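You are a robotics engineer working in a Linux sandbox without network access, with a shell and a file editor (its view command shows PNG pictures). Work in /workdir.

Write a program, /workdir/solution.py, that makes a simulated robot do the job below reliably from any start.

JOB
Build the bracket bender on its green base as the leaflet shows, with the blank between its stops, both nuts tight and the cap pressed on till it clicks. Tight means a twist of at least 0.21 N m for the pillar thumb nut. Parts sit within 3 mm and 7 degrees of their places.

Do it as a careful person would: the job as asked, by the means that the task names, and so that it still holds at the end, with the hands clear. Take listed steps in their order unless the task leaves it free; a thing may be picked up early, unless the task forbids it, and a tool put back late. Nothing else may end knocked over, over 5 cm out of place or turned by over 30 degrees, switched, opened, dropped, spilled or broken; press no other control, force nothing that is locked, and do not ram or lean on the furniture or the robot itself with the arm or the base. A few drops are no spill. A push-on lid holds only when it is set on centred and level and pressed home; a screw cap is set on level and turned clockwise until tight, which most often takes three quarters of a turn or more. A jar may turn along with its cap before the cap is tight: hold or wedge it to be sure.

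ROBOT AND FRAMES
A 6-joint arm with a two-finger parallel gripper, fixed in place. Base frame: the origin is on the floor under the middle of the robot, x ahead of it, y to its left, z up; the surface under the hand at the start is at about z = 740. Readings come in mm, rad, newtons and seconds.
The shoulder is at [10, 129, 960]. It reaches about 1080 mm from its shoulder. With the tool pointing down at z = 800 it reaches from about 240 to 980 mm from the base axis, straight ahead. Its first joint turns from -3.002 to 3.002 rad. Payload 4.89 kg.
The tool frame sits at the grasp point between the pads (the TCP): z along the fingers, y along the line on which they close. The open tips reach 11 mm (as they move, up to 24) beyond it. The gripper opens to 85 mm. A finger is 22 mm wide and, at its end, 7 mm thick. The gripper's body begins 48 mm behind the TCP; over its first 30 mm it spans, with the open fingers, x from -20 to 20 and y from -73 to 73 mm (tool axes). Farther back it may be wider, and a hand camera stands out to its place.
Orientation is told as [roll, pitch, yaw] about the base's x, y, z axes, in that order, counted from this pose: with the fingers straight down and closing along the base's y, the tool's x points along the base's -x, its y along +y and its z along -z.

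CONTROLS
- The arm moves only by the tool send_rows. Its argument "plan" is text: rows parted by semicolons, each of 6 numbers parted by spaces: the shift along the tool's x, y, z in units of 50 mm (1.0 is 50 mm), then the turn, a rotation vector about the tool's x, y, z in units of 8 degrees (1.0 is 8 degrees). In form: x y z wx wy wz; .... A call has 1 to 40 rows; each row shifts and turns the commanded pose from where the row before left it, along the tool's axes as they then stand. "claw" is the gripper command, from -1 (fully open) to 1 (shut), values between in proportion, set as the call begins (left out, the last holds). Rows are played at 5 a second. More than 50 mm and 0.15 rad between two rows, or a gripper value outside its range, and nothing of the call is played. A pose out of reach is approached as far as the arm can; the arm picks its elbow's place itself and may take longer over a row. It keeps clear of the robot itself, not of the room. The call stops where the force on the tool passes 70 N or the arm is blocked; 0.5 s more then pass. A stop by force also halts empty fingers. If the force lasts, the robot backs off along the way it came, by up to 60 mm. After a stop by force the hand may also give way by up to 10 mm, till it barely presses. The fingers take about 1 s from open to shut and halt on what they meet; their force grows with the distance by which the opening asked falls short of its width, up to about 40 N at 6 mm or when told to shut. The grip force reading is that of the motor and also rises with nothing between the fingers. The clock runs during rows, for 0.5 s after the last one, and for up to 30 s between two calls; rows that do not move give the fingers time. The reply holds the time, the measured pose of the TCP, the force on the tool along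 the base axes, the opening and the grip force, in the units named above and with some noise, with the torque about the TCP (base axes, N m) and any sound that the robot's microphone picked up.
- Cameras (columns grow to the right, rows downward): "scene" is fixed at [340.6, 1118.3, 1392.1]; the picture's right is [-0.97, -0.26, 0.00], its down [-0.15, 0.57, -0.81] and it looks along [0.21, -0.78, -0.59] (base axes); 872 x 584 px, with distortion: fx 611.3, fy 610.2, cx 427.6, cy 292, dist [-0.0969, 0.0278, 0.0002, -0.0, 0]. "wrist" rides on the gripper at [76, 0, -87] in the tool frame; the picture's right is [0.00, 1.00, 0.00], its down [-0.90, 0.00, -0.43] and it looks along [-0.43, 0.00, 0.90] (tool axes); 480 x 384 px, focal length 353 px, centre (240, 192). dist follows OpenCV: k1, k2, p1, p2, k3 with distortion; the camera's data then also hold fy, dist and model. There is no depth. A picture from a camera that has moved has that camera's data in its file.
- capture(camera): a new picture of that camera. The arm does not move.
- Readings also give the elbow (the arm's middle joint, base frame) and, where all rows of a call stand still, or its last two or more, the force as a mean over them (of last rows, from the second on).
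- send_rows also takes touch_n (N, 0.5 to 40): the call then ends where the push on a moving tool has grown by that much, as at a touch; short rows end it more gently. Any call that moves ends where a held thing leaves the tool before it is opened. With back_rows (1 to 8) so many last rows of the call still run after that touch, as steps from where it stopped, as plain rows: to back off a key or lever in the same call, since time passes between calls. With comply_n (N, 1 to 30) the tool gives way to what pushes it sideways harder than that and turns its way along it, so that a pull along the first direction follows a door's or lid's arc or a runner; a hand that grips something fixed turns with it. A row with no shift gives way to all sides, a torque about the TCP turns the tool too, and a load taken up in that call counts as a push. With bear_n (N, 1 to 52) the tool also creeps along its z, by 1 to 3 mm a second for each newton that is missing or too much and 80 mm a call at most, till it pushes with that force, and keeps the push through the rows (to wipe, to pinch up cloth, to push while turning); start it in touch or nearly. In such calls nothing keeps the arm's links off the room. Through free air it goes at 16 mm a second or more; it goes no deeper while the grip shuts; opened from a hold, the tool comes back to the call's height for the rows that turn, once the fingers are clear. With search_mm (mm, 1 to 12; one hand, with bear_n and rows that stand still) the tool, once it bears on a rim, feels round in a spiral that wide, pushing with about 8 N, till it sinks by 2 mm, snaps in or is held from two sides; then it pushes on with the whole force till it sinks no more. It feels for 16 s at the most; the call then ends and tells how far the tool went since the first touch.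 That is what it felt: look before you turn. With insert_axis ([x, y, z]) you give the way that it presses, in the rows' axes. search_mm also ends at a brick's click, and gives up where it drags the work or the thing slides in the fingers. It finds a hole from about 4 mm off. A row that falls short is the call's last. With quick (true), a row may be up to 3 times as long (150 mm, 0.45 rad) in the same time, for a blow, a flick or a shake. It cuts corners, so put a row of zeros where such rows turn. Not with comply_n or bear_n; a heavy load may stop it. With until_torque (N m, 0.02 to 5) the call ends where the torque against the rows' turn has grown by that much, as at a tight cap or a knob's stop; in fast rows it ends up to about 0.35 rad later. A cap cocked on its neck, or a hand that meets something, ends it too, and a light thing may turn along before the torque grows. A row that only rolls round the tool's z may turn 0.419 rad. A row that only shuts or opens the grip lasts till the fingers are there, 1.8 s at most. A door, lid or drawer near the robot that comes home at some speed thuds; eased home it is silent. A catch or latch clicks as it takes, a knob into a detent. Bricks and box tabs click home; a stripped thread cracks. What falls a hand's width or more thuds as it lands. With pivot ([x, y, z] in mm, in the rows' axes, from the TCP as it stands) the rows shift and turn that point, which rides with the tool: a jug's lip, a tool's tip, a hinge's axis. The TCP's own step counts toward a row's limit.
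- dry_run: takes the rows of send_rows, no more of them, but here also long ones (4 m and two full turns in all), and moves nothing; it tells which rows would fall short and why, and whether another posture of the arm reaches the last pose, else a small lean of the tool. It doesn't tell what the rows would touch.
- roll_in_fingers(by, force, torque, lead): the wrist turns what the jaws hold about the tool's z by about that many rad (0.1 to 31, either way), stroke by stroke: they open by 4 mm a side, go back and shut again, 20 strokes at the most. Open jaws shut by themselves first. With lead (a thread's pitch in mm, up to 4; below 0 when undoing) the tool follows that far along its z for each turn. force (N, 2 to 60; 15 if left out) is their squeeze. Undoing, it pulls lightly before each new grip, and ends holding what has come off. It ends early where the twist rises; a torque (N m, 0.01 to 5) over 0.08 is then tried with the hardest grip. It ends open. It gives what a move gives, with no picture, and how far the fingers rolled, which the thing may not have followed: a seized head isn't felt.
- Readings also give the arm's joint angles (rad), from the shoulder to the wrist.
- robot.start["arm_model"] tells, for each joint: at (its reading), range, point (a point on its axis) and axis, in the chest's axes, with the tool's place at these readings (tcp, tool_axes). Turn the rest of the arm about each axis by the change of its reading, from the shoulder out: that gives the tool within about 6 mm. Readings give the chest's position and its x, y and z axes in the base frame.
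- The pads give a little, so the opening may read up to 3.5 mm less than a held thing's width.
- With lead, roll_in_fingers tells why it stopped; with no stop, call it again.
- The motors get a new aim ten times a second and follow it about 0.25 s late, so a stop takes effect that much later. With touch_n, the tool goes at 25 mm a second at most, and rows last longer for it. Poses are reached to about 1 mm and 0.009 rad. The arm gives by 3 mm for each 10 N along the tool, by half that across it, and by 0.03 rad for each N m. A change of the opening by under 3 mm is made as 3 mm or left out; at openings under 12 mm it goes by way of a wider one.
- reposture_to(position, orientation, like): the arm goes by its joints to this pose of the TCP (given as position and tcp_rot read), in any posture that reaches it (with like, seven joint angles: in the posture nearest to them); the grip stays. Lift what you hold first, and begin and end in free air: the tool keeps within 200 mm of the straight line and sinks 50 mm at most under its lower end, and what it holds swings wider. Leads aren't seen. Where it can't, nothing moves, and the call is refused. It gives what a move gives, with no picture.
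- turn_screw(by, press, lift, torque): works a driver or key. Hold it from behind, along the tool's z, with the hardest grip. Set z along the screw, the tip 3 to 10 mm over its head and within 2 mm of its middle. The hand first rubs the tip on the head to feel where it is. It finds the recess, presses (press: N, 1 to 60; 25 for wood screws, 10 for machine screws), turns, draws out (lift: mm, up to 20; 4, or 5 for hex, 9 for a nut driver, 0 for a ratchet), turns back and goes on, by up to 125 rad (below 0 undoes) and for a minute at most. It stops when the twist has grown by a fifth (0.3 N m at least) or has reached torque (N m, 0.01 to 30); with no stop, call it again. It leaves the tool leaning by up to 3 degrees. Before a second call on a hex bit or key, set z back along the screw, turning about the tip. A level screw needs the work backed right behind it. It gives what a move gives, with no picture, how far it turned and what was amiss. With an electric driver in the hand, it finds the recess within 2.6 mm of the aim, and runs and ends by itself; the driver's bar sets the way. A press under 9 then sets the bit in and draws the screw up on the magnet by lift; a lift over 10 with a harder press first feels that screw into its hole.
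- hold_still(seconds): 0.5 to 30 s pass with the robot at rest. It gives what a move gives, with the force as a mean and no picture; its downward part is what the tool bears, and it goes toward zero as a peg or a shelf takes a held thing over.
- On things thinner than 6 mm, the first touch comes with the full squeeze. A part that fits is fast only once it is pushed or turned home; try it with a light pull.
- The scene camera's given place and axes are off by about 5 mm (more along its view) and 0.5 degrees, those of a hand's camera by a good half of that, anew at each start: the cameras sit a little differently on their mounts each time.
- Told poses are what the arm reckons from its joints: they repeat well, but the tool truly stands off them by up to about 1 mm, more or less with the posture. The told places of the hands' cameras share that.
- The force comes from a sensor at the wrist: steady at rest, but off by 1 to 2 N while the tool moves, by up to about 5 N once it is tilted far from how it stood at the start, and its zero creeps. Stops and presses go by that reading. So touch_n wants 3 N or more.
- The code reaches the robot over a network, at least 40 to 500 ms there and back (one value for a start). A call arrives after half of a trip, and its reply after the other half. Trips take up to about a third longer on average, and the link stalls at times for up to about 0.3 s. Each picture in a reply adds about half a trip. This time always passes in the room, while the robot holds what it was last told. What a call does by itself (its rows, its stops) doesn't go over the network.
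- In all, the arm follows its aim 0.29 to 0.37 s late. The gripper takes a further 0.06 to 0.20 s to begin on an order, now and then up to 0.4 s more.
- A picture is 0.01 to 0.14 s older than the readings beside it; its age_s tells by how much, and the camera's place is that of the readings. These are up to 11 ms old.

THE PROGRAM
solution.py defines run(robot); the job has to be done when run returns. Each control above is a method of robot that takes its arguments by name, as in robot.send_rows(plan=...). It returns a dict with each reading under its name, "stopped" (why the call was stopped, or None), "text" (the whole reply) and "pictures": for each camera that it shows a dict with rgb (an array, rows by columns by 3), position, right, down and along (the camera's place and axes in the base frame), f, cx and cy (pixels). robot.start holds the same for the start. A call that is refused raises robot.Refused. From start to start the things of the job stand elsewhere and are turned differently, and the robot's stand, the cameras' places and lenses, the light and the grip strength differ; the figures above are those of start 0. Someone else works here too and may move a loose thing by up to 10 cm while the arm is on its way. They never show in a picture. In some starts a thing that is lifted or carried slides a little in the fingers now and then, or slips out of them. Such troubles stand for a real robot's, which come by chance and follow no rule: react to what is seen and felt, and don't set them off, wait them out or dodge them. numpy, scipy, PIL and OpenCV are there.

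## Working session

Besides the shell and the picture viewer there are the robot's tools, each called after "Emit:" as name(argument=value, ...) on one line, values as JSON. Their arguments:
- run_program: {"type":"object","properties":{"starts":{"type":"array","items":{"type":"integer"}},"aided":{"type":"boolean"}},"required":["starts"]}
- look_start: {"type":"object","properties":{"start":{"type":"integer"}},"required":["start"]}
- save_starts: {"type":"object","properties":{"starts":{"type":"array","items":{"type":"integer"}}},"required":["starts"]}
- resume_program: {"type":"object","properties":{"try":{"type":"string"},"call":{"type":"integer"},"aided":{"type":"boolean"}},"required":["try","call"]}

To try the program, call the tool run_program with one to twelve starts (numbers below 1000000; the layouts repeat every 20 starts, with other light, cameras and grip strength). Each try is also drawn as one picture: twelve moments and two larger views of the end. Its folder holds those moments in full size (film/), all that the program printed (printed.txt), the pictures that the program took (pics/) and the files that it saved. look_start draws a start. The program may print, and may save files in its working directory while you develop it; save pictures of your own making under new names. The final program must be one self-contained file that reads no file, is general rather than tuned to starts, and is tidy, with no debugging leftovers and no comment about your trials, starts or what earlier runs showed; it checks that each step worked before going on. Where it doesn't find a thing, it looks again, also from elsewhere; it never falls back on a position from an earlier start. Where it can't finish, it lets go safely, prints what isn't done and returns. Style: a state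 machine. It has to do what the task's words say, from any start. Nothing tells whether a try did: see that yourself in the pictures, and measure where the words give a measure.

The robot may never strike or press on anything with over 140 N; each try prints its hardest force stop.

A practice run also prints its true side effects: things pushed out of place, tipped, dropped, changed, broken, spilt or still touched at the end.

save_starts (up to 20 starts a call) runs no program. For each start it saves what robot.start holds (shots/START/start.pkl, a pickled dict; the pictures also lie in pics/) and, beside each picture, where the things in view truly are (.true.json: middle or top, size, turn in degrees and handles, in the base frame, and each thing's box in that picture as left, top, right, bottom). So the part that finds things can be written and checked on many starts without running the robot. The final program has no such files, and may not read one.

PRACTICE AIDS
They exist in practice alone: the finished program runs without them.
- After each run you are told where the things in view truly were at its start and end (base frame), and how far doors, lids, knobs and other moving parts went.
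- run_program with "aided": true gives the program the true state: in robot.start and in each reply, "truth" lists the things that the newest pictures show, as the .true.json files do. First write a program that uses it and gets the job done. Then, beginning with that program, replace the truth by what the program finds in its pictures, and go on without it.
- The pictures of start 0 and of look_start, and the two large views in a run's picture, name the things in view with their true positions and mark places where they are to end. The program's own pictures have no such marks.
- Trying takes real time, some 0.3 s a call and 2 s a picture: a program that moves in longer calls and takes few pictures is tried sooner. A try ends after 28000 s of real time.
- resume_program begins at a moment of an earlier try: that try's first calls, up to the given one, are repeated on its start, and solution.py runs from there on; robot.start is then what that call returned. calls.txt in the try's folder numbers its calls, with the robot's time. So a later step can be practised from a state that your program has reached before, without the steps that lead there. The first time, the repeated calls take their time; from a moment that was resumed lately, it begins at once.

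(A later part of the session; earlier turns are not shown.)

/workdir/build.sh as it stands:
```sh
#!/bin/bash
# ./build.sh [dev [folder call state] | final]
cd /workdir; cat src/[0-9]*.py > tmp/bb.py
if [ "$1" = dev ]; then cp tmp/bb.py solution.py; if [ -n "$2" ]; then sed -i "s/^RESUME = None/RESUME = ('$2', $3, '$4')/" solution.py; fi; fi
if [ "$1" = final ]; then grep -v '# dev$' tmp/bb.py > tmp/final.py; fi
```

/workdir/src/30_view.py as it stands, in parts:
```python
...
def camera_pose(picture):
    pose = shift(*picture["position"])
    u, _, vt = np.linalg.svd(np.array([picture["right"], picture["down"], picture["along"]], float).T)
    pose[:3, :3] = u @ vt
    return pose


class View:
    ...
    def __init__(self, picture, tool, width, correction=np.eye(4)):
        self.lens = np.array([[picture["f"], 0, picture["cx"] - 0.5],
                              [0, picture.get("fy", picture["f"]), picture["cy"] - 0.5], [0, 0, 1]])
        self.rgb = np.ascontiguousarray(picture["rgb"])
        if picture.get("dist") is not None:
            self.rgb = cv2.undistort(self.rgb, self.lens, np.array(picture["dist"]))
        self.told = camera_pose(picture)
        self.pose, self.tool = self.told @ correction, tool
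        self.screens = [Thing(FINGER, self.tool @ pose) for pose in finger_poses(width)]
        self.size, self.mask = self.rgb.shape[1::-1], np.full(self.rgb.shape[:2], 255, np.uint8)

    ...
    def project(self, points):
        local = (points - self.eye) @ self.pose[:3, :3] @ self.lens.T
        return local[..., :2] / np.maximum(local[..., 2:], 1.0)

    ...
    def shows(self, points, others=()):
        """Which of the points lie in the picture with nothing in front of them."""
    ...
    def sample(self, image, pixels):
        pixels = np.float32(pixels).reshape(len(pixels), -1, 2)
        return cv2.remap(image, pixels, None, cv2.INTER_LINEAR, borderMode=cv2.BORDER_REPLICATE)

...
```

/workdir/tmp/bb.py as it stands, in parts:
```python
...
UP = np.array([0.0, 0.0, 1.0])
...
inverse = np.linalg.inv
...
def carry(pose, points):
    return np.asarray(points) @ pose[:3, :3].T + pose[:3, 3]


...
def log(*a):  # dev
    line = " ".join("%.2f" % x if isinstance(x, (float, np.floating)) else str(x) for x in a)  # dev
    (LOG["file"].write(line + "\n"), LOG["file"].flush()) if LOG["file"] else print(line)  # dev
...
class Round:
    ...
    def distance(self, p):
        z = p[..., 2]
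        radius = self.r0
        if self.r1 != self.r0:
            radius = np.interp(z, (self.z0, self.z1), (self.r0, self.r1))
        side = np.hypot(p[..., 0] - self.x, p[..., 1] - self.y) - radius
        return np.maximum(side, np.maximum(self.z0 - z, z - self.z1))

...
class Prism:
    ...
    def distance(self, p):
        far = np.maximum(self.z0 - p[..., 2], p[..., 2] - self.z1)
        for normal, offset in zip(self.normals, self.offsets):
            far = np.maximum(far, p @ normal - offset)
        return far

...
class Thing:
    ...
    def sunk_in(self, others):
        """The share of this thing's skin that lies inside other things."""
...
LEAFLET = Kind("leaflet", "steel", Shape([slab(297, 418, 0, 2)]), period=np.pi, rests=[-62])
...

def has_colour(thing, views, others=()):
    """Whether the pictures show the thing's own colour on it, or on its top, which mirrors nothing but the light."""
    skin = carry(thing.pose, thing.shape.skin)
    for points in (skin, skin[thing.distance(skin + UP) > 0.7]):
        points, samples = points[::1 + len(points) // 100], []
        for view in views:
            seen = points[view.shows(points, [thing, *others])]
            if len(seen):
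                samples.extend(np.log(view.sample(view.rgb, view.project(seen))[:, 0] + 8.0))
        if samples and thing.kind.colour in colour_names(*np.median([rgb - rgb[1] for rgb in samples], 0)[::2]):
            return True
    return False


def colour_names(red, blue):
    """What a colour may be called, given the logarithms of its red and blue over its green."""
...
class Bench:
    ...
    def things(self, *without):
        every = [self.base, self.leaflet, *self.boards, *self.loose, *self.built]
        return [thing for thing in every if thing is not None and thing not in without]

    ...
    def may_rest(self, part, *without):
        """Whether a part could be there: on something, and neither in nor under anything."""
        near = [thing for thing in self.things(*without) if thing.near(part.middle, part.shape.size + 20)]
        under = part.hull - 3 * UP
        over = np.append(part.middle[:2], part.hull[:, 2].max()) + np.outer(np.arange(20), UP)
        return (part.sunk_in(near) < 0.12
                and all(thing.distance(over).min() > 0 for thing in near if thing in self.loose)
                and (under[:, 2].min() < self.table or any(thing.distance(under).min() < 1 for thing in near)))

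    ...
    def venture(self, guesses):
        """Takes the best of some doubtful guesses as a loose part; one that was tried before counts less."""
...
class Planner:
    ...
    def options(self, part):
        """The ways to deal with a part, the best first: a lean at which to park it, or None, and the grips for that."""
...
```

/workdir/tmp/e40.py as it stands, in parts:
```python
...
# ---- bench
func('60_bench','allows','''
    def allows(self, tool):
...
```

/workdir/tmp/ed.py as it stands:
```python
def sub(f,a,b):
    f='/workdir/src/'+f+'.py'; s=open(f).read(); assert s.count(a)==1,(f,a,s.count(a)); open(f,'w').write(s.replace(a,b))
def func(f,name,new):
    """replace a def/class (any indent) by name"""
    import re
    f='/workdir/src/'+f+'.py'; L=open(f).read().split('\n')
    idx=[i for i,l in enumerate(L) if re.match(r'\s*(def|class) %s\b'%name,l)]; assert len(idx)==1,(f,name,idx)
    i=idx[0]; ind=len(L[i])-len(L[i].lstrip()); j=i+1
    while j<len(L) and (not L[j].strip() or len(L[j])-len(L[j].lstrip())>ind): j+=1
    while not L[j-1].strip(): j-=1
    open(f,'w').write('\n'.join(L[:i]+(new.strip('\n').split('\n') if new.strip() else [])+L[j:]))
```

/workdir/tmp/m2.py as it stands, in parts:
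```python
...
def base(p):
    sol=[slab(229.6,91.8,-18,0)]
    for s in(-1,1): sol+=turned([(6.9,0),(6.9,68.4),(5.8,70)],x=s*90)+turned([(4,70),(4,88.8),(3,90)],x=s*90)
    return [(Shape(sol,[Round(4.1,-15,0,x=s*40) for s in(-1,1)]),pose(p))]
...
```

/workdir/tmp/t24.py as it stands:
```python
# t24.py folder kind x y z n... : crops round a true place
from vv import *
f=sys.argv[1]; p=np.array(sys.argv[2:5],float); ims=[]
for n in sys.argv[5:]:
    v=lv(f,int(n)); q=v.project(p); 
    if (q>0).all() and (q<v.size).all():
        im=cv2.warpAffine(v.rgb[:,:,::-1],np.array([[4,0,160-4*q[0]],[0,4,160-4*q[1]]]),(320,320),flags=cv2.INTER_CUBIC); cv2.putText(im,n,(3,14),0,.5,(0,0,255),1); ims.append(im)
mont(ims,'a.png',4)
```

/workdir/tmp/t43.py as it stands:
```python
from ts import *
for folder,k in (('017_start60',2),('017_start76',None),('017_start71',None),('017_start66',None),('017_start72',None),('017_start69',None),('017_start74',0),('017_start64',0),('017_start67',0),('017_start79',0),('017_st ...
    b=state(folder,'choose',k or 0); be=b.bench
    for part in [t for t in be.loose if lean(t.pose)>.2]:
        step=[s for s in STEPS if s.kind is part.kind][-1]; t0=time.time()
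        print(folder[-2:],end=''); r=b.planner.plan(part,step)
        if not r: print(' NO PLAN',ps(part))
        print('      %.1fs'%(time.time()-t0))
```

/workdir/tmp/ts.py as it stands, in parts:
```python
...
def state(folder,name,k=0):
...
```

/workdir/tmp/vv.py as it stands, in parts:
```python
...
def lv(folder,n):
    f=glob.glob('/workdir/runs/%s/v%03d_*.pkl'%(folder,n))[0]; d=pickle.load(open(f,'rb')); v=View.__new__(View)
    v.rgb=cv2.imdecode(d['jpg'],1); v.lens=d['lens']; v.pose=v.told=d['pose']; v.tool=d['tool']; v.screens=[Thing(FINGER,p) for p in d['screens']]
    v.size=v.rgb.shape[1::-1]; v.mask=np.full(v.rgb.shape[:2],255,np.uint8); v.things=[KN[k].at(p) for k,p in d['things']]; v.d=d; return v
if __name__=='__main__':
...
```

```bash
cd /workdir/tmp; grep -E "found (dowel|stop)" ../runs/017_start76/log.txt | head -5;  grep -A17 "^== 16 " survey.txt | grep -E "dowel|stop"; python t43.py >/dev/null; python t24.py 017_start64 878 454 758 7 8 9 10 11 12
```

```text
  found stop (525.4 574.3 763.1) L0.0 Y-90.1 0.66
  found dowel (619.2 676.5 764.2) L0.0 Y-0.2 0.74
  found dowel (562.7 518.5 755.1) L0.0 Y0.0 0.73
  found stop (554.3 534.5 753.6) L88.0 Y1.4 0.65
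  found stop (557.7 534.8 753.1) L90.0 Y2.1 0.77
    steel dowel [561.0, 518.0, 755.0] [8.0, 8.0, 30.0] -85.0 0 [740.0, 770.0]
    blank stop [524.0, 574.0, 763.0] [8.0, 8.0, 27.0] -90.0 0 [750.0, 777.0]
    steel dowel [618.0, 676.0, 764.0] [8.0, 8.0, 30.0] 175.0 0 [749.0, 779.0]
    blank stop [553.0, 534.0, 753.0] [8.0, 8.0, 27.0] -170.0 90 [749.0, 757.0]
```

View /workdir/tmp/a.png

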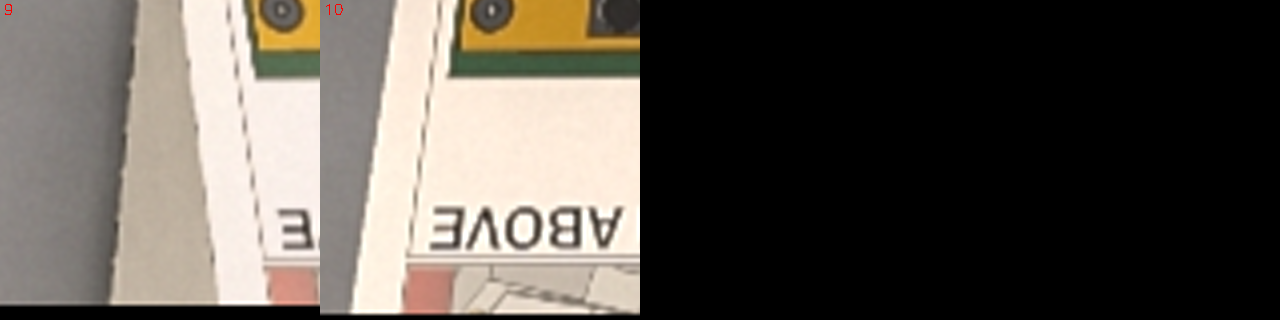

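```bash
cd /workdir/tmp; grep -E "leaflet|\[v0|found|doubt|close" ../runs/017_start64/log.txt | head -48 | cut -c1-90 | tr '\n' ';' | sed 's/  */ /g'; python vv.py 017_start64 3 0.9 7 8 9 10 11 12
```

```text
 leaflet leaflet (709.8 580.5 873.1) L62.0 Y-135.4 0.59 43.05; [v001 scan]; [v002 scan]; [v003 scan]; [v004 scan]; [v005 scan]; [v006 scan]; found blank (349.2 636.3 762.7) L0.0 Y-45.1 0.84; found spring seat (203.9 697.1 759.8) L0.0 Y-48.1 0.74; found spring seat (240.6 660.3 759.8) L0.0 Y-51.6 0.74; found die (397.6 684.2 761.7) L0.0 Y-45.0 0.70; found stop (317.0 563.9 763.4) L0.0 Y-48.4 0.61; found stop (338.3 542.8 763.1) L0.0 Y-46.5 0.58; found spring (250.2 829.2 755.3) L90.0 Y133.4 0.77; found spring (197.1 779.4 755.6) L90.0 Y142.1 0.74; found dowel (314.2 739.3 765.1) L0.0 Y-0.1 0.72; found dowel (296.6 691.9 764.9) L0.0 Y-0.4 0.69; [v007 scan]; [v008 scan]; [v009 scan]; [v010 scan]; [v011 scan]; [v012 scan]; found nut (770.8 207.6 757.7) L0.0 Y-45.7 0.88; found nut (720.6 156.0 757.5) L0.0 Y-46.5 0.88; found plate (752.1 328.9 763.9) L0.0 Y-44.2 0.78; found washer (680.5 195.1 759.0) L0.0 Y-46.5 0.77; found washer (730.4 246.6 759.6) L0.0 Y-47.3 0.73; found punch (639.4 334.8 777.0) L0.0 Y-44.2 0.70; found bush (690.4 285.7 759.3) L0.0 Y-47.7 0.67; found bush (629.3 251.6 759.3) L0.0 Y-1.3 0.71; found cap (878.5 454.7 758.7) L95.9 Y-35.0 0.62; [v013 aim]; [v014 load]; [v015 check]; [v016 aim]; [v017 load]; [v018 check]; [v019 aim]; [v020 load]; [v021 check]; [v022 aim]; [v023 load]; [v024 check]; [v025 aim]; [v026 load]; [v027 check]; [v028 aim];
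```

View /workdir/tmp/a.png

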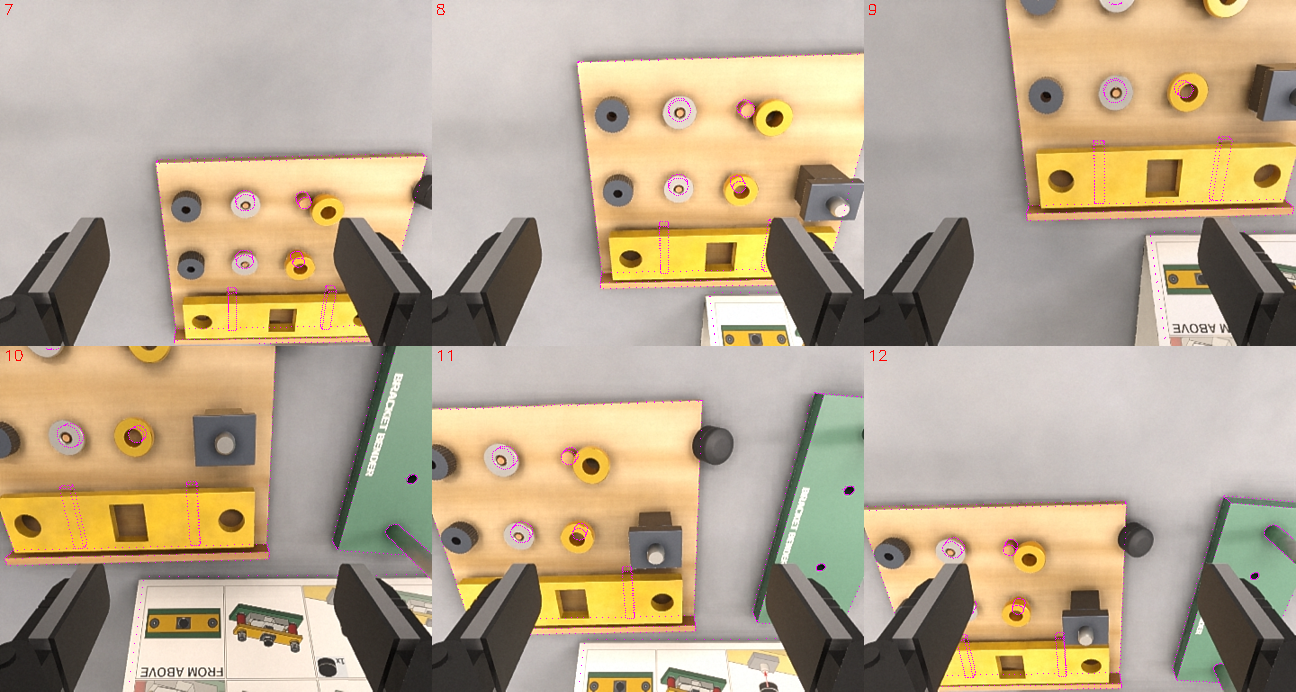

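```bash
cd /workdir/tmp; cat > t44.py <<'E'
from ts import *
import os
R=collections.defaultdict(list)
for d in sorted(glob.glob('../runs/017_*')):
    folder=os.path.basename(d); be=state(folder,'choose',0).bench
    S=[int(g.split('/v')[1][:3]) for g in sorted(glob.glob(d+'/v*_scan.pkl'))][:12]; V=[lv(folder,n) for n in S]
    for t in be.loose:
        if t.kind.colour!='dark': continue
        skin=carry(t.pose,t.shape.skin); s=[]
        for v in V:
            p=skin[::1+len(skin)//100]; seen=p[v.shows(p,be.things())]
            if len(seen): s.extend(np.log(v.sample(v.rgb,v.project(seen))[:,0,1]+8.)-np.log(np.median(v.rgb[::8,::8,1])+8))
        R[t.kind.name].append(round(float(np.median(s)),2))
for k in R: print(k,sorted(R[k]))
E
python t44.py
```

```text
spring seat [-0.47, -0.45, -0.45, -0.45, -0.44, -0.44, -0.44, -0.43, -0.43, -0.43, -0.42, -0.42, -0.42, -0.42, -0.42, -0.42, -0.42, -0.41, -0.41, -0.41, -0.41, -0.41, -0.41, -0.38]
nut [-0.63, -0.59, -0.58, -0.57, -0.56, -0.56, -0.56, -0.56, -0.55, -0.55, -0.55, -0.54, -0.54, -0.52, -0.52, -0.52, -0.52, -0.52, -0.52, -0.52, -0.52, -0.51, -0.51, -0.49]
cap [-1.25, -0.83, -0.81, -0.8, -0.73, -0.73, -0.73, -0.72, -0.7, -0.67, -0.66, 0.06]
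punch [-0.67, -0.57, -0.55, -0.55, -0.54, -0.54, -0.53, -0.53, -0.51, -0.51, -0.48, -0.48]
```

```bash
cd /workdir/tmp; cat > e41.py <<'E'
from ed import *
func('40_find','has_colour','''
def has_colour(thing, views, others=()):
    """Whether the pictures show the thing's own colour on it, or on its top, which mirrors nothing but the light."""
    skin = carry(thing.pose, thing.shape.skin)
    for points in (skin, skin[thing.distance(skin + UP) > 0.7]):
        points, samples = points[::1 + len(points) // 100], []
        for view in views:
            seen = points[view.shows(points, [thing, *others])]
            if len(seen):
                red, green, blue = np.log(view.sample(view.rgb, view.project(seen))[:, 0].T + 8.0)
                samples.extend(np.c_[red - green, blue - green, green - view.brightness])
        if samples and thing.kind.colour in colour_names(*np.median(samples, 0)):
            return True
    return False
''')
func('40_find','colour_names','''
def colour_names(red, blue, shade):
    """What a colour may be called, from the logarithms of its red and blue over its green and of its brightness."""
    if red > 0.45:
        return ["red"]
    if red > 0 and -blue - 1.5 * red > 0.16:
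        return ["brass"]
    if red < -0.2 or red - blue > 0.6:
        return []
    return ["steel", "dark"] if red - blue < 0.3 and shade < -0.18 else ["steel"]
''')
sub('30_view','''        self.told = camera_pose(picture)
''','''        self.brightness = np.log(np.percentile(self.rgb[::8, ::8, 1], 75) + 8)
        self.told = camera_pose(picture)
''')
sub('60_bench','''        return (part.sunk_in(near) < 0.12
''','''        _, along, before = carry(inverse(self.leaflet.pose), part.middle)
        return (part.sunk_in(near) < 0.12 and (before > 0 or abs(along) > LEAFLET.shape.high[1] + 15)
''')
E
python e41.py; cd ..; ./build.sh dev; python tmp/lint.py; cd tmp; sed -i 's/v.d=d; return v/v.d=d; v.brightness=np.log(np.percentile(v.rgb[::8,::8,1],75)+8); return v/' vv.py
python - <<'E'
from ts import *
be=state('017_start64','choose',0).bench
print(be.leaflet.pose, carry(inverse(be.leaflet.pose),be.base.middle))
E
timeout 550 python ts.py 017_start64 017_start74 017_start76 017_start72 017_start66 017_start61
```

```text
[[  0.333  -0.702  -0.629 710.387]
 [  0.33    0.712  -0.62  581.106]
 [  0.883  -0.001   0.469 872.607]
 [  0.      0.      0.      1.   ]] [-173.144   39.538  160.141]
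017_start64 17s 1 looks no cap
017_start74 24s 4 looks doubt stop[574. 524. 763.]; doubt dowel[562. 456. 744.]
017_start76 17s 2 looks doubt stop[553. 534. 753.]; EXTRA cap (505.2 261.8 755.3) lean 90.0 yaw 67.6
017_start72 15s 0 looks EXTRA cap (509.5 37.8 755.6) lean 18.7 yaw 1.1
017_start66 23s 0 looks 
017_start61 15s 0 looks 
```

Emit:
run_program(starts=[60,71,74,76,66,72,64,61,67,75,79,62])

```text
start 60: the program ran to its end; ended at 2921 s after 940 calls; force stops 0; side effects: none; picture: runs/018_start60/film.png
truly, at the start (base frame, mm): bender base middle [600.0, 325.0, 794.0], turned -90.0 degrees; channel die middle [677.0, 559.0, 761.0], turned -85.0 degrees; scribed bracket blank middle [609.0, 553.0, 762.0], turned -85.0 degrees; punch plate middle [672.0, 50.0, 763.0], turned -90.0 degrees; forming punch middle [586.0, 173.0, 776.0], turned 83.0 degrees; steel dowel middle [552.0, 552.0, 764.0], turned -123.0 degrees; blank stop middle [538.0, 519.0, 763.0], turned -85.0 degrees; spring seat middle [537.0, 694.0, 759.0], turned -85.0 degrees; urethane spring middle [615.0, 720.0, 771.0], turned 69.0 degrees; guide bush middle [541.0, 88.0, 759.0], turned -72.0 degrees; pillar washer middle [526.0, 8.0, 759.0], turned -90.0 degrees; steel dowel middle [595.0, 460.0, 744.0], turned 173.0 degrees; blank stop middle [536.0, 450.0, 744.0], turned 93.0 degrees; spring seat middle [542.0, 642.0, 759.0], turned -85.0 degrees; urethane spring middle [688.0, 689.0, 771.0], turned 42.0 degrees; guide bush middle [598.0, 64.0, 759.0], turned -90.0 degrees
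truly, at the end (base frame, mm): bender base middle [600.0, 325.0, 794.0], turned -90.0 degrees; channel die middle [601.0, 324.0, 770.0], turned -90.0 degrees; scribed bracket blank middle [602.0, 324.0, 783.0], turned -90.0 degrees; punch plate middle [600.0, 325.0, 814.0], turned 90.0 degrees; forming punch middle [600.0, 325.0, 815.0], turned 90.0 degrees; spring seat middle [600.0, 415.0, 760.0], turned -53.0 degrees; urethane spring middle [600.0, 415.0, 785.0], turned 53.0 degrees; guide bush middle [600.0, 235.0, 818.0], turned 38.0 degrees; pillar washer middle [599.0, 415.0, 830.0], turned -34.0 degrees; guide bush middle [600.0, 415.0, 818.0], turned -24.0 degrees; pillar washer middle [599.0, 235.0, 830.0], turned -62.0 degrees; striking cap middle [600.0, 325.0, 841.0], turned 28.0 degrees; pillar thumb nut middle [600.0, 415.0, 840.0], turned -108.0 degrees; pillar thumb nut middle [600.0, 235.0, 840.0], turned -119.0 degrees; bender leaflet middle [852.0, 312.0, 873.0], turned -92.0 degrees; punch parts board middle [600.0, 50.0, 752.0], turned -90.0 degrees
take: the fingers met something beside the dowel
take: the dowel does not come up
bring: the arm did not arrive (stopped in row 32: the held thing left the tool)
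check: the bush is not in its place
check: the bush is not in its place
check: the bush is not in its place
check: the bush is not in its place
check: the bush is not in its place
check: the bush is not in its place
check: the bush is not in its place
check: the bush is not in its place
check: the bush is not in its place
bring: the arm did not arrive (stopped in row 7: the held thing left the tool)
check: the washer is not in its place
The bender is built: both nuts are tight and the cap has clicked.

start 71: the program ran to its end; ended at 1288 s after 432 calls; force stops 0; side effects: none; picture: runs/018_start71/film.png
truly, at the start (base frame, mm): bender base middle [610.0, 357.0, 794.0], turned -10.0 degrees; channel die middle [673.0, 557.0, 761.0], turned -94.0 degrees; scribed bracket blank middle [606.0, 562.0, 762.0], turned -94.0 degrees; punch plate middle [672.0, 50.0, 763.0], turned -90.0 degrees; forming punch middle [547.0, 196.0, 767.0], turned -100.0 degrees; steel dowel middle [658.0, 645.0, 764.0], turned 127.0 degrees; blank stop middle [530.0, 539.0, 763.0], turned -94.0 degrees; spring seat middle [556.0, 712.0, 759.0], turned -94.0 degrees; urethane spring middle [505.0, 715.0, 771.0], turned -178.0 degrees; guide bush middle [526.0, 64.0, 759.0], turned -90.0 degrees; pillar washer middle [526.0, 8.0, 759.0], turned -90.0 degrees; steel dowel middle [593.0, 664.0, 764.0], turned -12.0 degrees; blank stop middle [544.0, 473.0, 744.0], turned 175.0 degrees; spring seat middle [552.0, 660.0, 759.0], turned -94.0 degrees; urethane spring middle [694.0, 713.0, 771.0], turned 110.0 degrees; guide bush middle [598.0, 64.0, 759.0], turned -90.0 degrees
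truly, at the end (base frame, mm): bender base middle [610.0, 357.0, 794.0], turned -10.0 degrees; channel die middle [611.0, 358.0, 770.0], turned 170.0 degrees; scribed bracket blank middle [611.0, 357.0, 783.0], turned 170.0 degrees; punch plate middle [610.0, 358.0, 814.0], turned -10.0 degrees; forming punch middle [610.0, 358.0, 815.0], turned -10.0 degrees; spring seat middle [521.0, 373.0, 760.0], turned -135.0 degrees; urethane spring middle [521.0, 372.0, 785.0], turned 156.0 degrees; guide bush middle [521.0, 373.0, 818.0], turned -66.0 degrees; pillar washer middle [521.0, 373.0, 830.0], turned -55.0 degrees; guide bush middle [699.0, 342.0, 818.0], turned -62.0 degrees; pillar washer middle [699.0, 342.0, 830.0], turned -54.0 degrees; striking cap middle [610.0, 358.0, 841.0], turned -68.0 degrees; pillar thumb nut middle [521.0, 372.0, 840.0], turned -110.0 degrees; pillar thumb nut middle [699.0, 342.0, 840.0], turned -116.0 degrees; bender leaflet middle [850.0, 303.0, 873.0], turned -89.0 degrees; die parts board middle [611.0, 610.0, 752.0], turned -94.0 degrees
The bender is built: both nuts are tight and the cap has clicked.

start 74: the program ran to its end; ended at 1741 s after 558 calls; force stops 0; side effects: none; picture: runs/018_start74/film.png
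truly, at the start (base frame, mm): bender base middle [650.0, 325.0, 794.0], turned -90.0 degrees; channel die middle [716.0, 552.0, 761.0], turned -90.0 degrees; scribed bracket blank middle [648.0, 552.0, 762.0], turned -90.0 degrees; punch plate middle [722.0, 50.0, 763.0], turned -90.0 degrees; forming punch middle [648.0, 135.0, 776.0], turned -90.0 degrees; steel dowel middle [648.0, 638.0, 764.0], turned 68.0 degrees; blank stop middle [574.0, 524.0, 763.0], turned -90.0 degrees; spring seat middle [588.0, 698.0, 759.0], turned -90.0 degrees; urethane spring middle [658.0, 685.0, 771.0], turned -90.0 degrees; guide bush middle [576.0, 64.0, 759.0], turned -90.0 degrees; pillar washer middle [576.0, 8.0, 759.0], turned -90.0 degrees; steel dowel middle [562.0, 456.0, 744.0], turned 173.0 degrees; blank stop middle [574.0, 494.0, 763.0], turned -90.0 degrees; spring seat middle [588.0, 646.0, 759.0], turned -90.0 degrees; urethane spring middle [685.0, 754.0, 755.0], turned -171.0 degrees; guide bush middle [648.0, 64.0, 759.0], turned -90.0 degrees
truly, at the end (base frame, mm): bender base middle [650.0, 325.0, 794.0], turned -90.0 degrees; channel die middle [650.0, 324.0, 770.0], turned -89.0 degrees; scribed bracket blank middle [649.0, 324.0, 783.0], turned -89.0 degrees; punch plate middle [651.0, 325.0, 814.0], turned 90.0 degrees; forming punch middle [651.0, 326.0, 815.0], turned -90.0 degrees; spring seat middle [650.0, 415.0, 760.0], turned -60.0 degrees; urethane spring middle [650.0, 235.0, 785.0], turned -97.0 degrees; guide bush middle [650.0, 415.0, 818.0], turned -45.0 degrees; pillar washer middle [650.0, 415.0, 830.0], turned -51.0 degrees; spring seat middle [650.0, 235.0, 760.0], turned 149.0 degrees; urethane spring middle [650.0, 415.0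, 785.0], turned 127.0 degrees; guide bush middle [650.0, 235.0, 818.0], turned -109.0 degrees; pillar washer middle [650.0, 235.0, 830.0], turned -66.0 degrees; striking cap middle [651.0, 326.0, 841.0], turned -139.0 degrees; pillar thumb nut middle [650.0, 415.0, 840.0], turned -113.0 degrees; pillar thumb nut middle [650.0, 235.0, 840.0], turned -118.0 degrees
The bender is built: both nuts are tight and the cap has clicked.

start 76: the program ran to its end; ended at 1207 s after 553 calls; force stops 0; side effects: none; picture: runs/018_start76/film.png
truly, at the start (base frame, mm): bender base middle [600.0, 375.0, 794.0], turned -90.0 degrees; channel die middle [666.0, 602.0, 761.0], turned -90.0 degrees; scribed bracket blank middle [598.0, 602.0, 762.0], turned -90.0 degrees; punch plate middle [672.0, 100.0, 763.0], turned -90.0 degrees; forming punch middle [598.0, 185.0, 776.0], turned -90.0 degrees; steel dowel middle [561.0, 518.0, 755.0], turned -85.0 degrees; blank stop middle [524.0, 574.0, 763.0], turned -90.0 degrees; spring seat middle [538.0, 748.0, 759.0], turned -90.0 degrees; urethane spring middle [689.0, 816.0, 754.0], turned 179.0 degrees; guide bush middle [467.0, 4.0, 753.0], turned -32.0 degrees; pillar washer middle [526.0, 58.0, 759.0], turned -90.0 degrees; steel dowel middle [618.0, 676.0, 764.0], turned 175.0 degrees; blank stop middle [553.0, 534.0, 753.0], turned -170.0 degrees; spring seat middle [538.0, 696.0, 759.0], turned -90.0 degrees; urethane spring middle [660.0, 705.0, 771.0], turned 119.0 degrees; guide bush middle [598.0, 114.0, 759.0], turned -90.0 degrees
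truly, at the end (base frame, mm): bender base middle [600.0, 375.0, 794.0], turned -90.0 degrees; channel die middle [602.0, 373.0, 774.0], turned -93.0 degrees; scribed bracket blank middle [662.0, 373.0, 752.0], turned -89.0 degrees; punch plate middle [672.0, 100.0, 763.0], turned -90.0 degrees; forming punch middle [598.0, 185.0, 776.0], turned -90.0 degrees; blank stop middle [599.0, 311.0, 784.0], turned -53.0 degrees; spring seat middle [538.0, 748.0, 759.0], turned -90.0 degrees; urethane spring middle [689.0, 816.0, 754.0], turned 179.0 degrees; guide bush middle [467.0, 4.0, 753.0], turned -32.0 degrees; pillar washer middle [526.0, 58.0, 759.0], turned -90.0 degrees; blank stop middle [605.0, 433.0, 792.0], turned 163.0 degrees; spring seat middle [538.0, 696.0, 759.0], turned -90.0 degrees; urethane spring middle [660.0, 705.0, 771.0], turned 119.0 degrees; guide bush middle [598.0, 114.0, 759.0], turned -90.0 degrees; pillar washer middle [598.0, 58.0, 759.0], turned -90.0 degrees; striking cap middle [504.0, 261.0, 755.0], turned 158.0 degrees
check: the die is not in its place
take: the fingers did not shut on the stop
recover: the arm did not arrive (stopped in row 2: the held thing left the tool)
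take: the fingers did not shut on the stop
park: the arm did not arrive (stopped in row 6: the held thing left the tool)
check: the blank is not in its place
take: the fingers did not shut on the blank
recover: the arm did not arrive (stopped in row 2: the held thing left the tool)
study: the blank is not where it was
hunt: the arm did not arrive (out of reach)
recover: the arm did not arrive (out of reach)
recover: the arm did not arrive (out of reach)
recover: the arm did not arrive (out of reach)
recover: the arm did not arrive (out of reach)
recover: the arm did not arrive (out of reach)
recover: the arm did not arrive (out of reach)
recover: the arm did not arrive (out of reach)
recover: the arm did not arrive (out of reach)
recover: the arm did not arrive (out of reach)
Not done: blank, spring seat, spring seat, spring, spring, plate, bush, bush, punch, washer, washer, nut, nut, cap
withdraw: the arm did not arrive (out of reach)

start 66: the program ran to its end; ended at 1298 s after 442 calls; force stops 0; side effects: none; picture: runs/018_start66/film.png
truly, at the start (base frame, mm): bender base middle [595.0, 241.0, 794.0], turned 48.0 degrees; channel die middle [674.0, 452.0, 761.0], turned -93.0 degrees; scribed bracket blank middle [606.0, 455.0, 762.0], turned -93.0 degrees; punch plate middle [672.0, -50.0, 763.0], turned -90.0 degrees; forming punch middle [585.0, 122.0, 765.0], turned -179.0 degrees; steel dowel middle [584.0, 572.0, 764.0], turned 19.0 degrees; blank stop middle [530.0, 431.0, 763.0], turned -93.0 degrees; spring seat middle [553.0, 604.0, 759.0], turned -93.0 degrees; urethane spring middle [686.0, 657.0, 755.0], turned -8.0 degrees; guide bush middle [526.0, -36.0, 759.0], turned -90.0 degrees; pillar washer middle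 [526.0, -92.0, 759.0], turned -90.0 degrees; steel dowel middle [500.0, 601.0, 764.0], turned 144.0 degrees; blank stop middle [529.0, 401.0, 763.0], turned -93.0 degrees; spring seat middle [550.0, 552.0, 759.0], turned -93.0 degrees; urethane spring middle [682.0, 585.0, 771.0], turned -93.0 degrees; guide bush middle [598.0, -36.0, 759.0], turned -90.0 degrees
truly, at the end (base frame, mm): bender base middle [595.0, 241.0, 794.0], turned 48.0 degrees; channel die middle [594.0, 241.0, 770.0], turned -132.0 degrees; scribed bracket blank middle [594.0, 241.0, 783.0], turned -132.0 degrees; punch plate middle [595.0, 241.0, 814.0], turned 48.0 degrees; forming punch middle [595.0, 241.0, 815.0], turned 48.0 degrees; spring seat middle [655.0, 308.0, 760.0], turned -105.0 degrees; urethane spring middle [655.0, 308.0, 785.0], turned -70.0 degrees; guide bush middle [655.0, 308.0, 818.0], turned -51.0 degrees; pillar washer middle [655.0, 308.0, 830.0], turned -41.0 degrees; spring seat middle [535.0, 174.0, 760.0], turned -99.0 degrees; urethane spring middle [535.0, 174.0, 785.0], turned -126.0 degrees; guide bush middle [535.0, 174.0, 818.0], turned -74.0 degrees; pillar washer middle [535.0, 174.0, 830.0], turned -59.0 degrees; striking cap middle [595.0, 241.0, 841.0], turned -36.0 degrees; pillar thumb nut middle [655.0, 308.0, 840.0], turned 59.0 degrees; pillar thumb nut middle [535.0, 174.0, 840.0], turned -105.0 degrees
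The bender is built: both nuts are tight and the cap has clicked.

start 72: the program ran to its end; ended at 899 s after 393 calls; force stops 0; side effects: none; picture: runs/018_start72/film.png
truly, at the start (base frame, mm): bender base middle [600.0, 175.0, 794.0], turned -90.0 degrees; channel die middle [666.0, 402.0, 761.0], turned -90.0 degrees; scribed bracket blank middle [598.0, 402.0, 762.0], turned -90.0 degrees; punch plate middle [672.0, -100.0, 763.0], turned -90.0 degrees; forming punch middle [598.0, -15.0, 776.0], turned -90.0 degrees; steel dowel middle [487.0, 563.0, 764.0], turned -26.0 degrees; blank stop middle [524.0, 374.0, 763.0], turned -90.0 degrees; spring seat middle [538.0, 548.0, 759.0], turned -90.0 degrees; urethane spring middle [619.0, 616.0, 754.0], turned 3.0 degrees; guide bush middle [526.0, -86.0, 759.0], turned -90.0 degrees; pillar washer middle [526.0, -142.0, 759.0], turned -90.0 degrees; steel dowel middle [715.0, 318.0, 755.0], turned 103.0 degrees; blank stop middle [524.0, 344.0, 763.0], turned -90.0 degrees; spring seat middle [538.0, 496.0, 759.0], turned -90.0 degrees; urethane spring middle [687.0, 521.0, 771.0], turned 44.0 degrees; guide bush middle [578.0, -82.0, 759.0], turned -1.0 degrees
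truly, at the end (base frame, mm): bender base middle [600.0, 175.0, 794.0], turned -90.0 degrees; channel die middle [600.0, 175.0, 770.0], turned -90.0 degrees; scribed bracket blank middle [600.0, 174.0, 783.0], turned -90.0 degrees; punch plate middle [595.0, 171.0, 814.0], turned 90.0 degrees; forming punch middle [598.0, -15.0, 776.0], turned -90.0 degrees; spring seat middle [600.0, 265.0, 760.0], turned -62.0 degrees; urethane spring middle [600.0, 265.0, 785.0], turned -62.0 degrees; guide bush middle [526.0, -86.0, 759.0], turned -90.0 degrees; pillar washer middle [526.0, -142.0, 759.0], turned -90.0 degrees; urethane spring middle [599.0, 85.0, 785.0], turned -36.0 degrees; guide bush middle [578.0, -82.0, 759.0], turned -1.0 degrees; pillar washer middle [598.0, -142.0, 759.0], turned -90.0 degrees; striking cap middle [510.0, 36.0, 756.0], turned -154.0 degrees; pillar thumb nut middle [526.0, -198.0, 757.0], turned -90.0 degrees; pillar thumb nut middle [598.0, -198.0, 757.0], turned -90.0 degrees; die parts board middle [600.0, 450.0, 752.0], turned -90.0 degrees
check: the plate is not in its place
Not done: plate, bush, bush, punch, washer, washer, nut, nut, cap

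start 64: the program ran to its end; ended at 1501 s after 499 calls; force stops 0; side effects: none; picture: runs/018_start64/film.png
truly, at the start (base frame, mm): bender base middle [525.0, 453.0, 794.0], turned 40.0 degrees; channel die middle [399.0, 684.0, 761.0], turned -45.0 degrees; scribed bracket blank middle [351.0, 636.0, 762.0], turned -45.0 degrees; punch plate middle [753.0, 329.0, 763.0], turned -44.0 degrees; forming punch middle [641.0, 335.0, 776.0], turned -44.0 degrees; steel dowel middle [315.0, 740.0, 764.0], turned -103.0 degrees; spring seat middle [205.0, 697.0, 759.0], turned -45.0 degrees; urethane spring middle [198.0, 780.0, 755.0], turned 51.0 degrees; guide bush middle [631.0, 252.0, 759.0], turned 97.0 degrees; pillar washer middle [682.0, 195.0, 759.0], turned -44.0 degrees; steel dowel middle [298.0, 692.0, 764.0], turned 42.0 degrees; spring seat middle [242.0, 660.0, 759.0], turned -45.0 degrees; urethane spring middle [251.0, 830.0, 755.0], turned -137.0 degrees; guide bush middle [692.0, 286.0, 759.0], turned -44.0 degrees; pillar washer middle [732.0, 247.0, 759.0], turned -44.0 degrees; striking cap middle [550.0, 315.0, 756.0], turned 4.0 degrees
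truly, at the end (base frame, mm): bender base middle [525.0, 453.0, 794.0], turned 40.0 degrees; channel die middle [525.0, 453.0, 770.0], turned -140.0 degrees; punch plate middle [525.0, 453.0, 814.0], turned 39.0 degrees; forming punch middle [525.0, 454.0, 815.0], turned -141.0 degrees; guide bush middle [456.0, 396.0, 818.0], turned 102.0 degrees; pillar washer middle [595.0, 511.0, 830.0], turned -3.0 degrees; guide bush middle [595.0, 510.0, 818.0], turned -25.0 degrees; striking cap middle [525.0, 454.0, 841.0], turned 112.0 degrees; pillar thumb nut middle [595.0, 511.0, 840.0], turned -69.0 degrees; pillar thumb nut middle [456.0, 396.0, 840.0], turned -92.0 degrees; bender leaflet middle [734.0, 597.0, 873.0], turned -45.0 degrees; punch parts board middle [703.0, 278.0, 752.0], turned -44.0 degrees; die parts board middle [318.0, 672.0, 752.0], turned -45.0 degrees
bring: the arm did not arrive (stopped in row 4: the held thing left the tool)
The bender is built: both nuts are tight and the cap has clicked.

start 61: the program ran to its end; ended at 1322 s after 465 calls; force stops 0; side effects: none; picture: runs/018_start61/film.png
truly, at the start (base frame, mm): bender base middle [650.0, -175.0, 794.0], turned -90.0 degrees; channel die middle [742.0, 51.0, 761.0], turned -91.0 degrees; scribed bracket blank middle [674.0, 53.0, 762.0], turned -91.0 degrees; punch plate middle [722.0, -441.0, 763.0], turned -91.0 degrees; forming punch middle [650.0, -354.0, 776.0], turned -91.0 degrees; steel dowel middle [714.0, 221.0, 764.0], turned 148.0 degrees; blank stop middle [599.0, 26.0, 763.0], turned -91.0 degrees; spring seat middle [618.0, 200.0, 759.0], turned -91.0 degrees; urethane spring middle [687.0, 185.0, 771.0], turned -91.0 degrees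; guide bush middle [517.0, -567.0, 752.0], turned -45.0 degrees; pillar washer middle [576.0, -480.0, 759.0], turned -91.0 degrees; steel dowel middle [619.0, 81.0, 764.0], turned -117.0 degrees; blank stop middle [598.0, -4.0, 763.0], turned -91.0 degrees; spring seat middle [616.0, 148.0, 759.0], turned -91.0 degrees; urethane spring middle [772.0, 198.0, 771.0], turned -148.0 degrees; guide bush middle [649.0, -425.0, 759.0], turned -91.0 degrees
truly, at the end (base frame, mm): bender base middle [650.0, -175.0, 794.0], turned -90.0 degrees; channel die middle [651.0, -175.0, 770.0], turned -90.0 degrees; scribed bracket blank middle [651.0, -175.0, 783.0], turned -90.0 degrees; punch plate middle [650.0, -175.0, 814.0], turned -90.0 degrees; forming punch middle [650.0, -174.0, 815.0], turned -90.0 degrees; spring seat middle [650.0, -85.0, 760.0], turned -176.0 degrees; guide bush middle [650.0, -85.0, 818.0], turned -80.0 degrees; pillar washer middle [651.0, -85.0, 830.0], turned -59.0 degrees; spring seat middle [650.0, -265.0, 760.0], turned -167.0 degrees; guide bush middle [650.0, -265.0, 818.0], turned -69.0 degrees; pillar washer middle [651.0, -265.0, 830.0], turned -75.0 degrees; striking cap middle [650.0, -174.0, 841.0], turned -50.0 degrees; pillar thumb nut middle [650.0, -85.0, 840.0], turned -121.0 degrees; pillar thumb nut middle [650.0, -265.0, 840.0], turned -138.0 degrees; bender leaflet middle [910.0, -175.0, 873.0], turned -90.0 degrees; punch parts board middle [650.0, -439.0, 752.0], turned -91.0 degrees
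bring: the arm did not arrive (stopped in row 19: the held thing left the tool)
The bender is built: both nuts are tight and the cap has clicked.

start 67: the program ran to its end; ended at 923 s after 449 calls; force stops 0; side effects: none; picture: runs/018_start67/film.png
truly, at the start (base frame, mm): bender base middle [600.0, 75.0, 794.0], turned -90.0 degrees; channel die middle [682.0, 302.0, 761.0], turned -88.0 degrees; scribed bracket blank middle [614.0, 300.0, 762.0], turned -88.0 degrees; punch plate middle [667.0, -192.0, 763.0], turned -91.0 degrees; forming punch middle [595.0, -106.0, 776.0], turned -91.0 degrees; steel dowel middle [650.0, 465.0, 764.0], turned 83.0 degrees; blank stop middle [541.0, 270.0, 763.0], turned -88.0 degrees; spring seat middle [550.0, 445.0, 759.0], turned -88.0 degrees; urethane spring middle [701.0, 419.0, 771.0], turned -40.0 degrees; guide bush middle [522.0, -176.0, 759.0], turned -91.0 degrees; pillar washer middle [521.0, -232.0, 759.0], turned -91.0 degrees; steel dowel middle [593.0, 467.0, 764.0], turned -167.0 degrees; blank stop middle [542.0, 240.0, 763.0], turned -88.0 degrees; spring seat middle [551.0, 393.0, 759.0], turned -88.0 degrees; urethane spring middle [466.0, 474.0, 754.0], turned 71.0 degrees; guide bush middle [594.0, -177.0, 759.0], turned -91.0 degrees
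truly, at the end (base frame, mm): bender base middle [600.0, 75.0, 794.0], turned -90.0 degrees; channel die middle [600.0, 75.0, 770.0], turned 90.0 degrees; scribed bracket blank middle [614.0, 300.0, 762.0], turned -88.0 degrees; punch plate middle [667.0, -192.0, 763.0], turned -91.0 degrees; spring seat middle [550.0, 445.0, 759.0], turned -88.0 degrees; urethane spring middle [701.0, 419.0, 771.0], turned -40.0 degrees; pillar washer middle [521.0, -232.0, 759.0], turned -91.0 degrees; blank stop middle [573.0, 205.0, 744.0], turned -83.0 degrees; spring seat middle [551.0, 393.0, 759.0], turned -88.0 degrees; urethane spring middle [466.0, 474.0, 754.0], turned 71.0 degrees; pillar thumb nut middle [520.0, -288.0, 757.0], turned -91.0 degrees; pillar thumb nut middle [592.0, -289.0, 757.0], turned -91.0 degrees; die parts board middle [615.0, 349.0, 752.0], turned -88.0 degrees; bender leaflet middle [854.0, 48.0, 873.0], turned -92.0 degrees; punch parts board middle [595.0, -191.0, 752.0], turned -91.0 degrees
bring: the arm did not arrive (stopped in row 7: the held thing left the tool)
choose: there is no room to grip the stop
choose: there is no room to grip the stop
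choose: there is no room to grip the stop
choose: there is no room to grip the stop
choose: there is no room to grip the stop
choose: there is no room to grip the stop
choose: there is no room to grip the stop
choose: there is no room to grip the stop
choose: there is no room to grip the stop
choose: there is no room to grip the stop
choose: there is no room to grip the stop
choose: there is no room to grip the stop
choose: there is no room to grip the stop
choose: there is no room to grip the stop
Not done: stop, blank, spring seat, spring seat, spring, spring, plate, bush, bush, punch, washer, washer, nut, nut, cap

start 75: the program ran to its end; ended at 1275 s after 421 calls; force stops 0; side effects: none; picture: runs/018_start75/film.png
truly, at the start (base frame, mm): bender base middle [584.0, 257.0, 794.0], turned -43.0 degrees; channel die middle [666.0, 502.0, 761.0], turned -90.0 degrees; scribed bracket blank middle [598.0, 502.0, 762.0], turned -90.0 degrees; punch plate middle [672.0, 0.0, 763.0], turned -90.0 degrees; forming punch middle [598.0, 85.0, 776.0], turned -90.0 degrees; steel dowel middle [723.0, 588.0, 755.0], turned -129.0 degrees; blank stop middle [524.0, 474.0, 763.0], turned -90.0 degrees; spring seat middle [538.0, 648.0, 759.0], turned -90.0 degrees; urethane spring middle [469.0, 707.0, 754.0], turned 28.0 degrees; guide bush middle [529.0, 52.0, 759.0], turned 44.0 degrees; pillar washer middle [526.0, -42.0, 759.0], turned -90.0 degrees; steel dowel middle [589.0, 593.0, 764.0], turned -14.0 degrees; blank stop middle [524.0, 444.0, 763.0], turned -90.0 degrees; spring seat middle [538.0, 596.0, 759.0], turned -90.0 degrees; urethane spring middle [682.0, 660.0, 771.0], turned -173.0 degrees; guide bush middle [598.0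, 14.0, 759.0], turned -90.0 degrees
truly, at the end (base frame, mm): bender base middle [584.0, 257.0, 794.0], turned -43.0 degrees; channel die middle [584.0, 257.0, 770.0], turned 137.0 degrees; scribed bracket blank middle [585.0, 256.0, 783.0], turned 137.0 degrees; punch plate middle [584.0, 257.0, 814.0], turned -43.0 degrees; forming punch middle [584.0, 257.0, 815.0], turned -43.0 degrees; spring seat middle [518.0, 320.0, 760.0], turned -174.0 degrees; guide bush middle [649.0, 195.0, 818.0], turned 57.0 degrees; pillar washer middle [518.0, 319.0, 830.0], turned -53.0 degrees; guide bush middle [519.0, 319.0, 818.0], turned -51.0 degrees; pillar washer middle [649.0, 196.0, 830.0], turned -74.0 degrees; striking cap middle [584.0, 257.0, 841.0], turned 91.0 degrees; pillar thumb nut middle [519.0, 319.0, 840.0], turned -105.0 degrees; pillar thumb nut middle [649.0, 195.0, 840.0], turned 100.0 degrees; bender leaflet middle [836.0, 316.0, 873.0], turned -88.0 degrees; punch parts board middle [600.0, 0.0, 752.0], turned -90.0 degrees; die parts board middle [600.0, 550.0, 752.0], turned -90.0 degrees
The bender is built: both nuts are tight and the cap has clicked.

start 79: the program ran to its end; ended at 1300 s after 427 calls; force stops 0; side effects: none; picture: runs/018_start79/film.png
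truly, at the start (base frame, mm): bender base middle [659.0, 254.0, 794.0], turned 6.0 degrees; channel die middle [716.0, 552.0, 761.0], turned -90.0 degrees; scribed bracket blank middle [648.0, 552.0, 762.0], turned -90.0 degrees; punch plate middle [722.0, 50.0, 763.0], turned -90.0 degrees; forming punch middle [636.0, 151.0, 776.0], turned 165.0 degrees; steel dowel middle [504.0, 720.0, 755.0], turned -47.0 degrees; blank stop middle [574.0, 524.0, 763.0], turned -90.0 degrees; spring seat middle [588.0, 698.0, 759.0], turned -90.0 degrees; urethane spring middle [705.0, 769.0, 755.0], turned 3.0 degrees; guide bush middle [576.0, 64.0, 759.0], turned -90.0 degrees; pillar washer middle [576.0, 8.0, 759.0], turned -90.0 degrees; steel dowel middle [674.0, 656.0, 764.0], turned 86.0 degrees; blank stop middle [574.0, 494.0, 763.0], turned -90.0 degrees; spring seat middle [588.0, 646.0, 759.0], turned -90.0 degrees; urethane spring middle [635.0, 720.0, 771.0], turned -80.0 degrees; guide bush middle [648.0, 64.0, 759.0], turned -90.0 degrees
truly, at the end (base frame, mm): bender base middle [659.0, 254.0, 794.0], turned 6.0 degrees; channel die middle [658.0, 255.0, 770.0], turned -174.0 degrees; scribed bracket blank middle [658.0, 255.0, 783.0], turned -174.0 degrees; punch plate middle [659.0, 254.0, 814.0], turned 6.0 degrees; forming punch middle [659.0, 253.0, 815.0], turned -175.0 degrees; guide bush middle [749.0, 263.0, 818.0], turned -70.0 degrees; pillar washer middle [748.0, 263.0, 830.0], turned -73.0 degrees; guide bush middle [569.0, 245.0, 818.0], turned -78.0 degrees; pillar washer middle [570.0, 245.0, 830.0], turned -71.0 degrees; striking cap middle [659.0, 253.0, 841.0], turned -91.0 degrees; pillar thumb nut middle [748.0, 263.0, 840.0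], turned -136.0 degrees; pillar thumb nut middle [569.0, 245.0, 840.0], turned -124.0 degrees; bender leaflet middle [916.0, 349.0, 873.0], turned -90.0 degrees; punch parts board middle [650.0, 50.0, 752.0], turned -90.0 degrees; die parts board middle [650.0, 600.0, 752.0], turned -90.0 degrees
The bender is built: both nuts are tight and the cap has clicked.

start 62: the program ran to its end; ended at 1413 s after 676 calls; force stops 0; side effects: none; picture: runs/018_start62/film.png
truly, at the start (base frame, mm): bender base middle [609.0, 368.0, 794.0], turned -175.0 degrees; channel die middle [663.0, 557.0, 761.0], turned -84.0 degrees; scribed bracket blank middle [595.0, 550.0, 762.0], turned -84.0 degrees; punch plate middle [672.0, 50.0, 763.0], turned -90.0 degrees; forming punch middle [631.0, 209.0, 767.0], turned -172.0 degrees; steel dowel middle [648.0, 653.0, 764.0], turned -156.0 degrees; blank stop middle [525.0, 515.0, 763.0], turned -84.0 degrees; spring seat middle [520.0, 689.0, 759.0], turned -84.0 degrees; urethane spring middle [591.0, 684.0, 771.0], turned -84.0 degrees; guide bush middle [525.0, 110.0, 759.0], turned -67.0 degrees; pillar washer middle [526.0, 8.0, 759.0], turned -90.0 degrees; steel dowel middle [520.0, 602.0, 764.0], turned -44.0 degrees; blank stop middle [528.0, 485.0, 763.0], turned -84.0 degrees; spring seat middle [526.0, 637.0, 759.0], turned -84.0 degrees; urethane spring middle [651.0, 710.0, 771.0], turned 81.0 degrees; guide bush middle [598.0, 64.0, 759.0], turned -90.0 degrees
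truly, at the end (base frame, mm): bender base middle [609.0, 368.0, 794.0], turned -175.0 degrees; channel die middle [608.0, 368.0, 770.0], turned -175.0 degrees; punch plate middle [608.0, 369.0, 814.0], turned 5.0 degrees; guide bush middle [698.0, 376.0, 818.0], turned -58.0 degrees; pillar washer middle [409.0, 366.0, 754.0], turned 17.0 degrees; pillar thumb nut middle [526.0, -48.0, 757.0], turned -90.0 degrees; pillar thumb nut middle [598.0, -48.0, 757.0], turned -90.0 degrees; die parts board middle [592.0, 598.0, 752.0], turned -84.0 degrees
insert: the washer does not go in
study: the washer is not where it was
aim: the washer is not where it was
Not done: washer, nut, nut, cap
```

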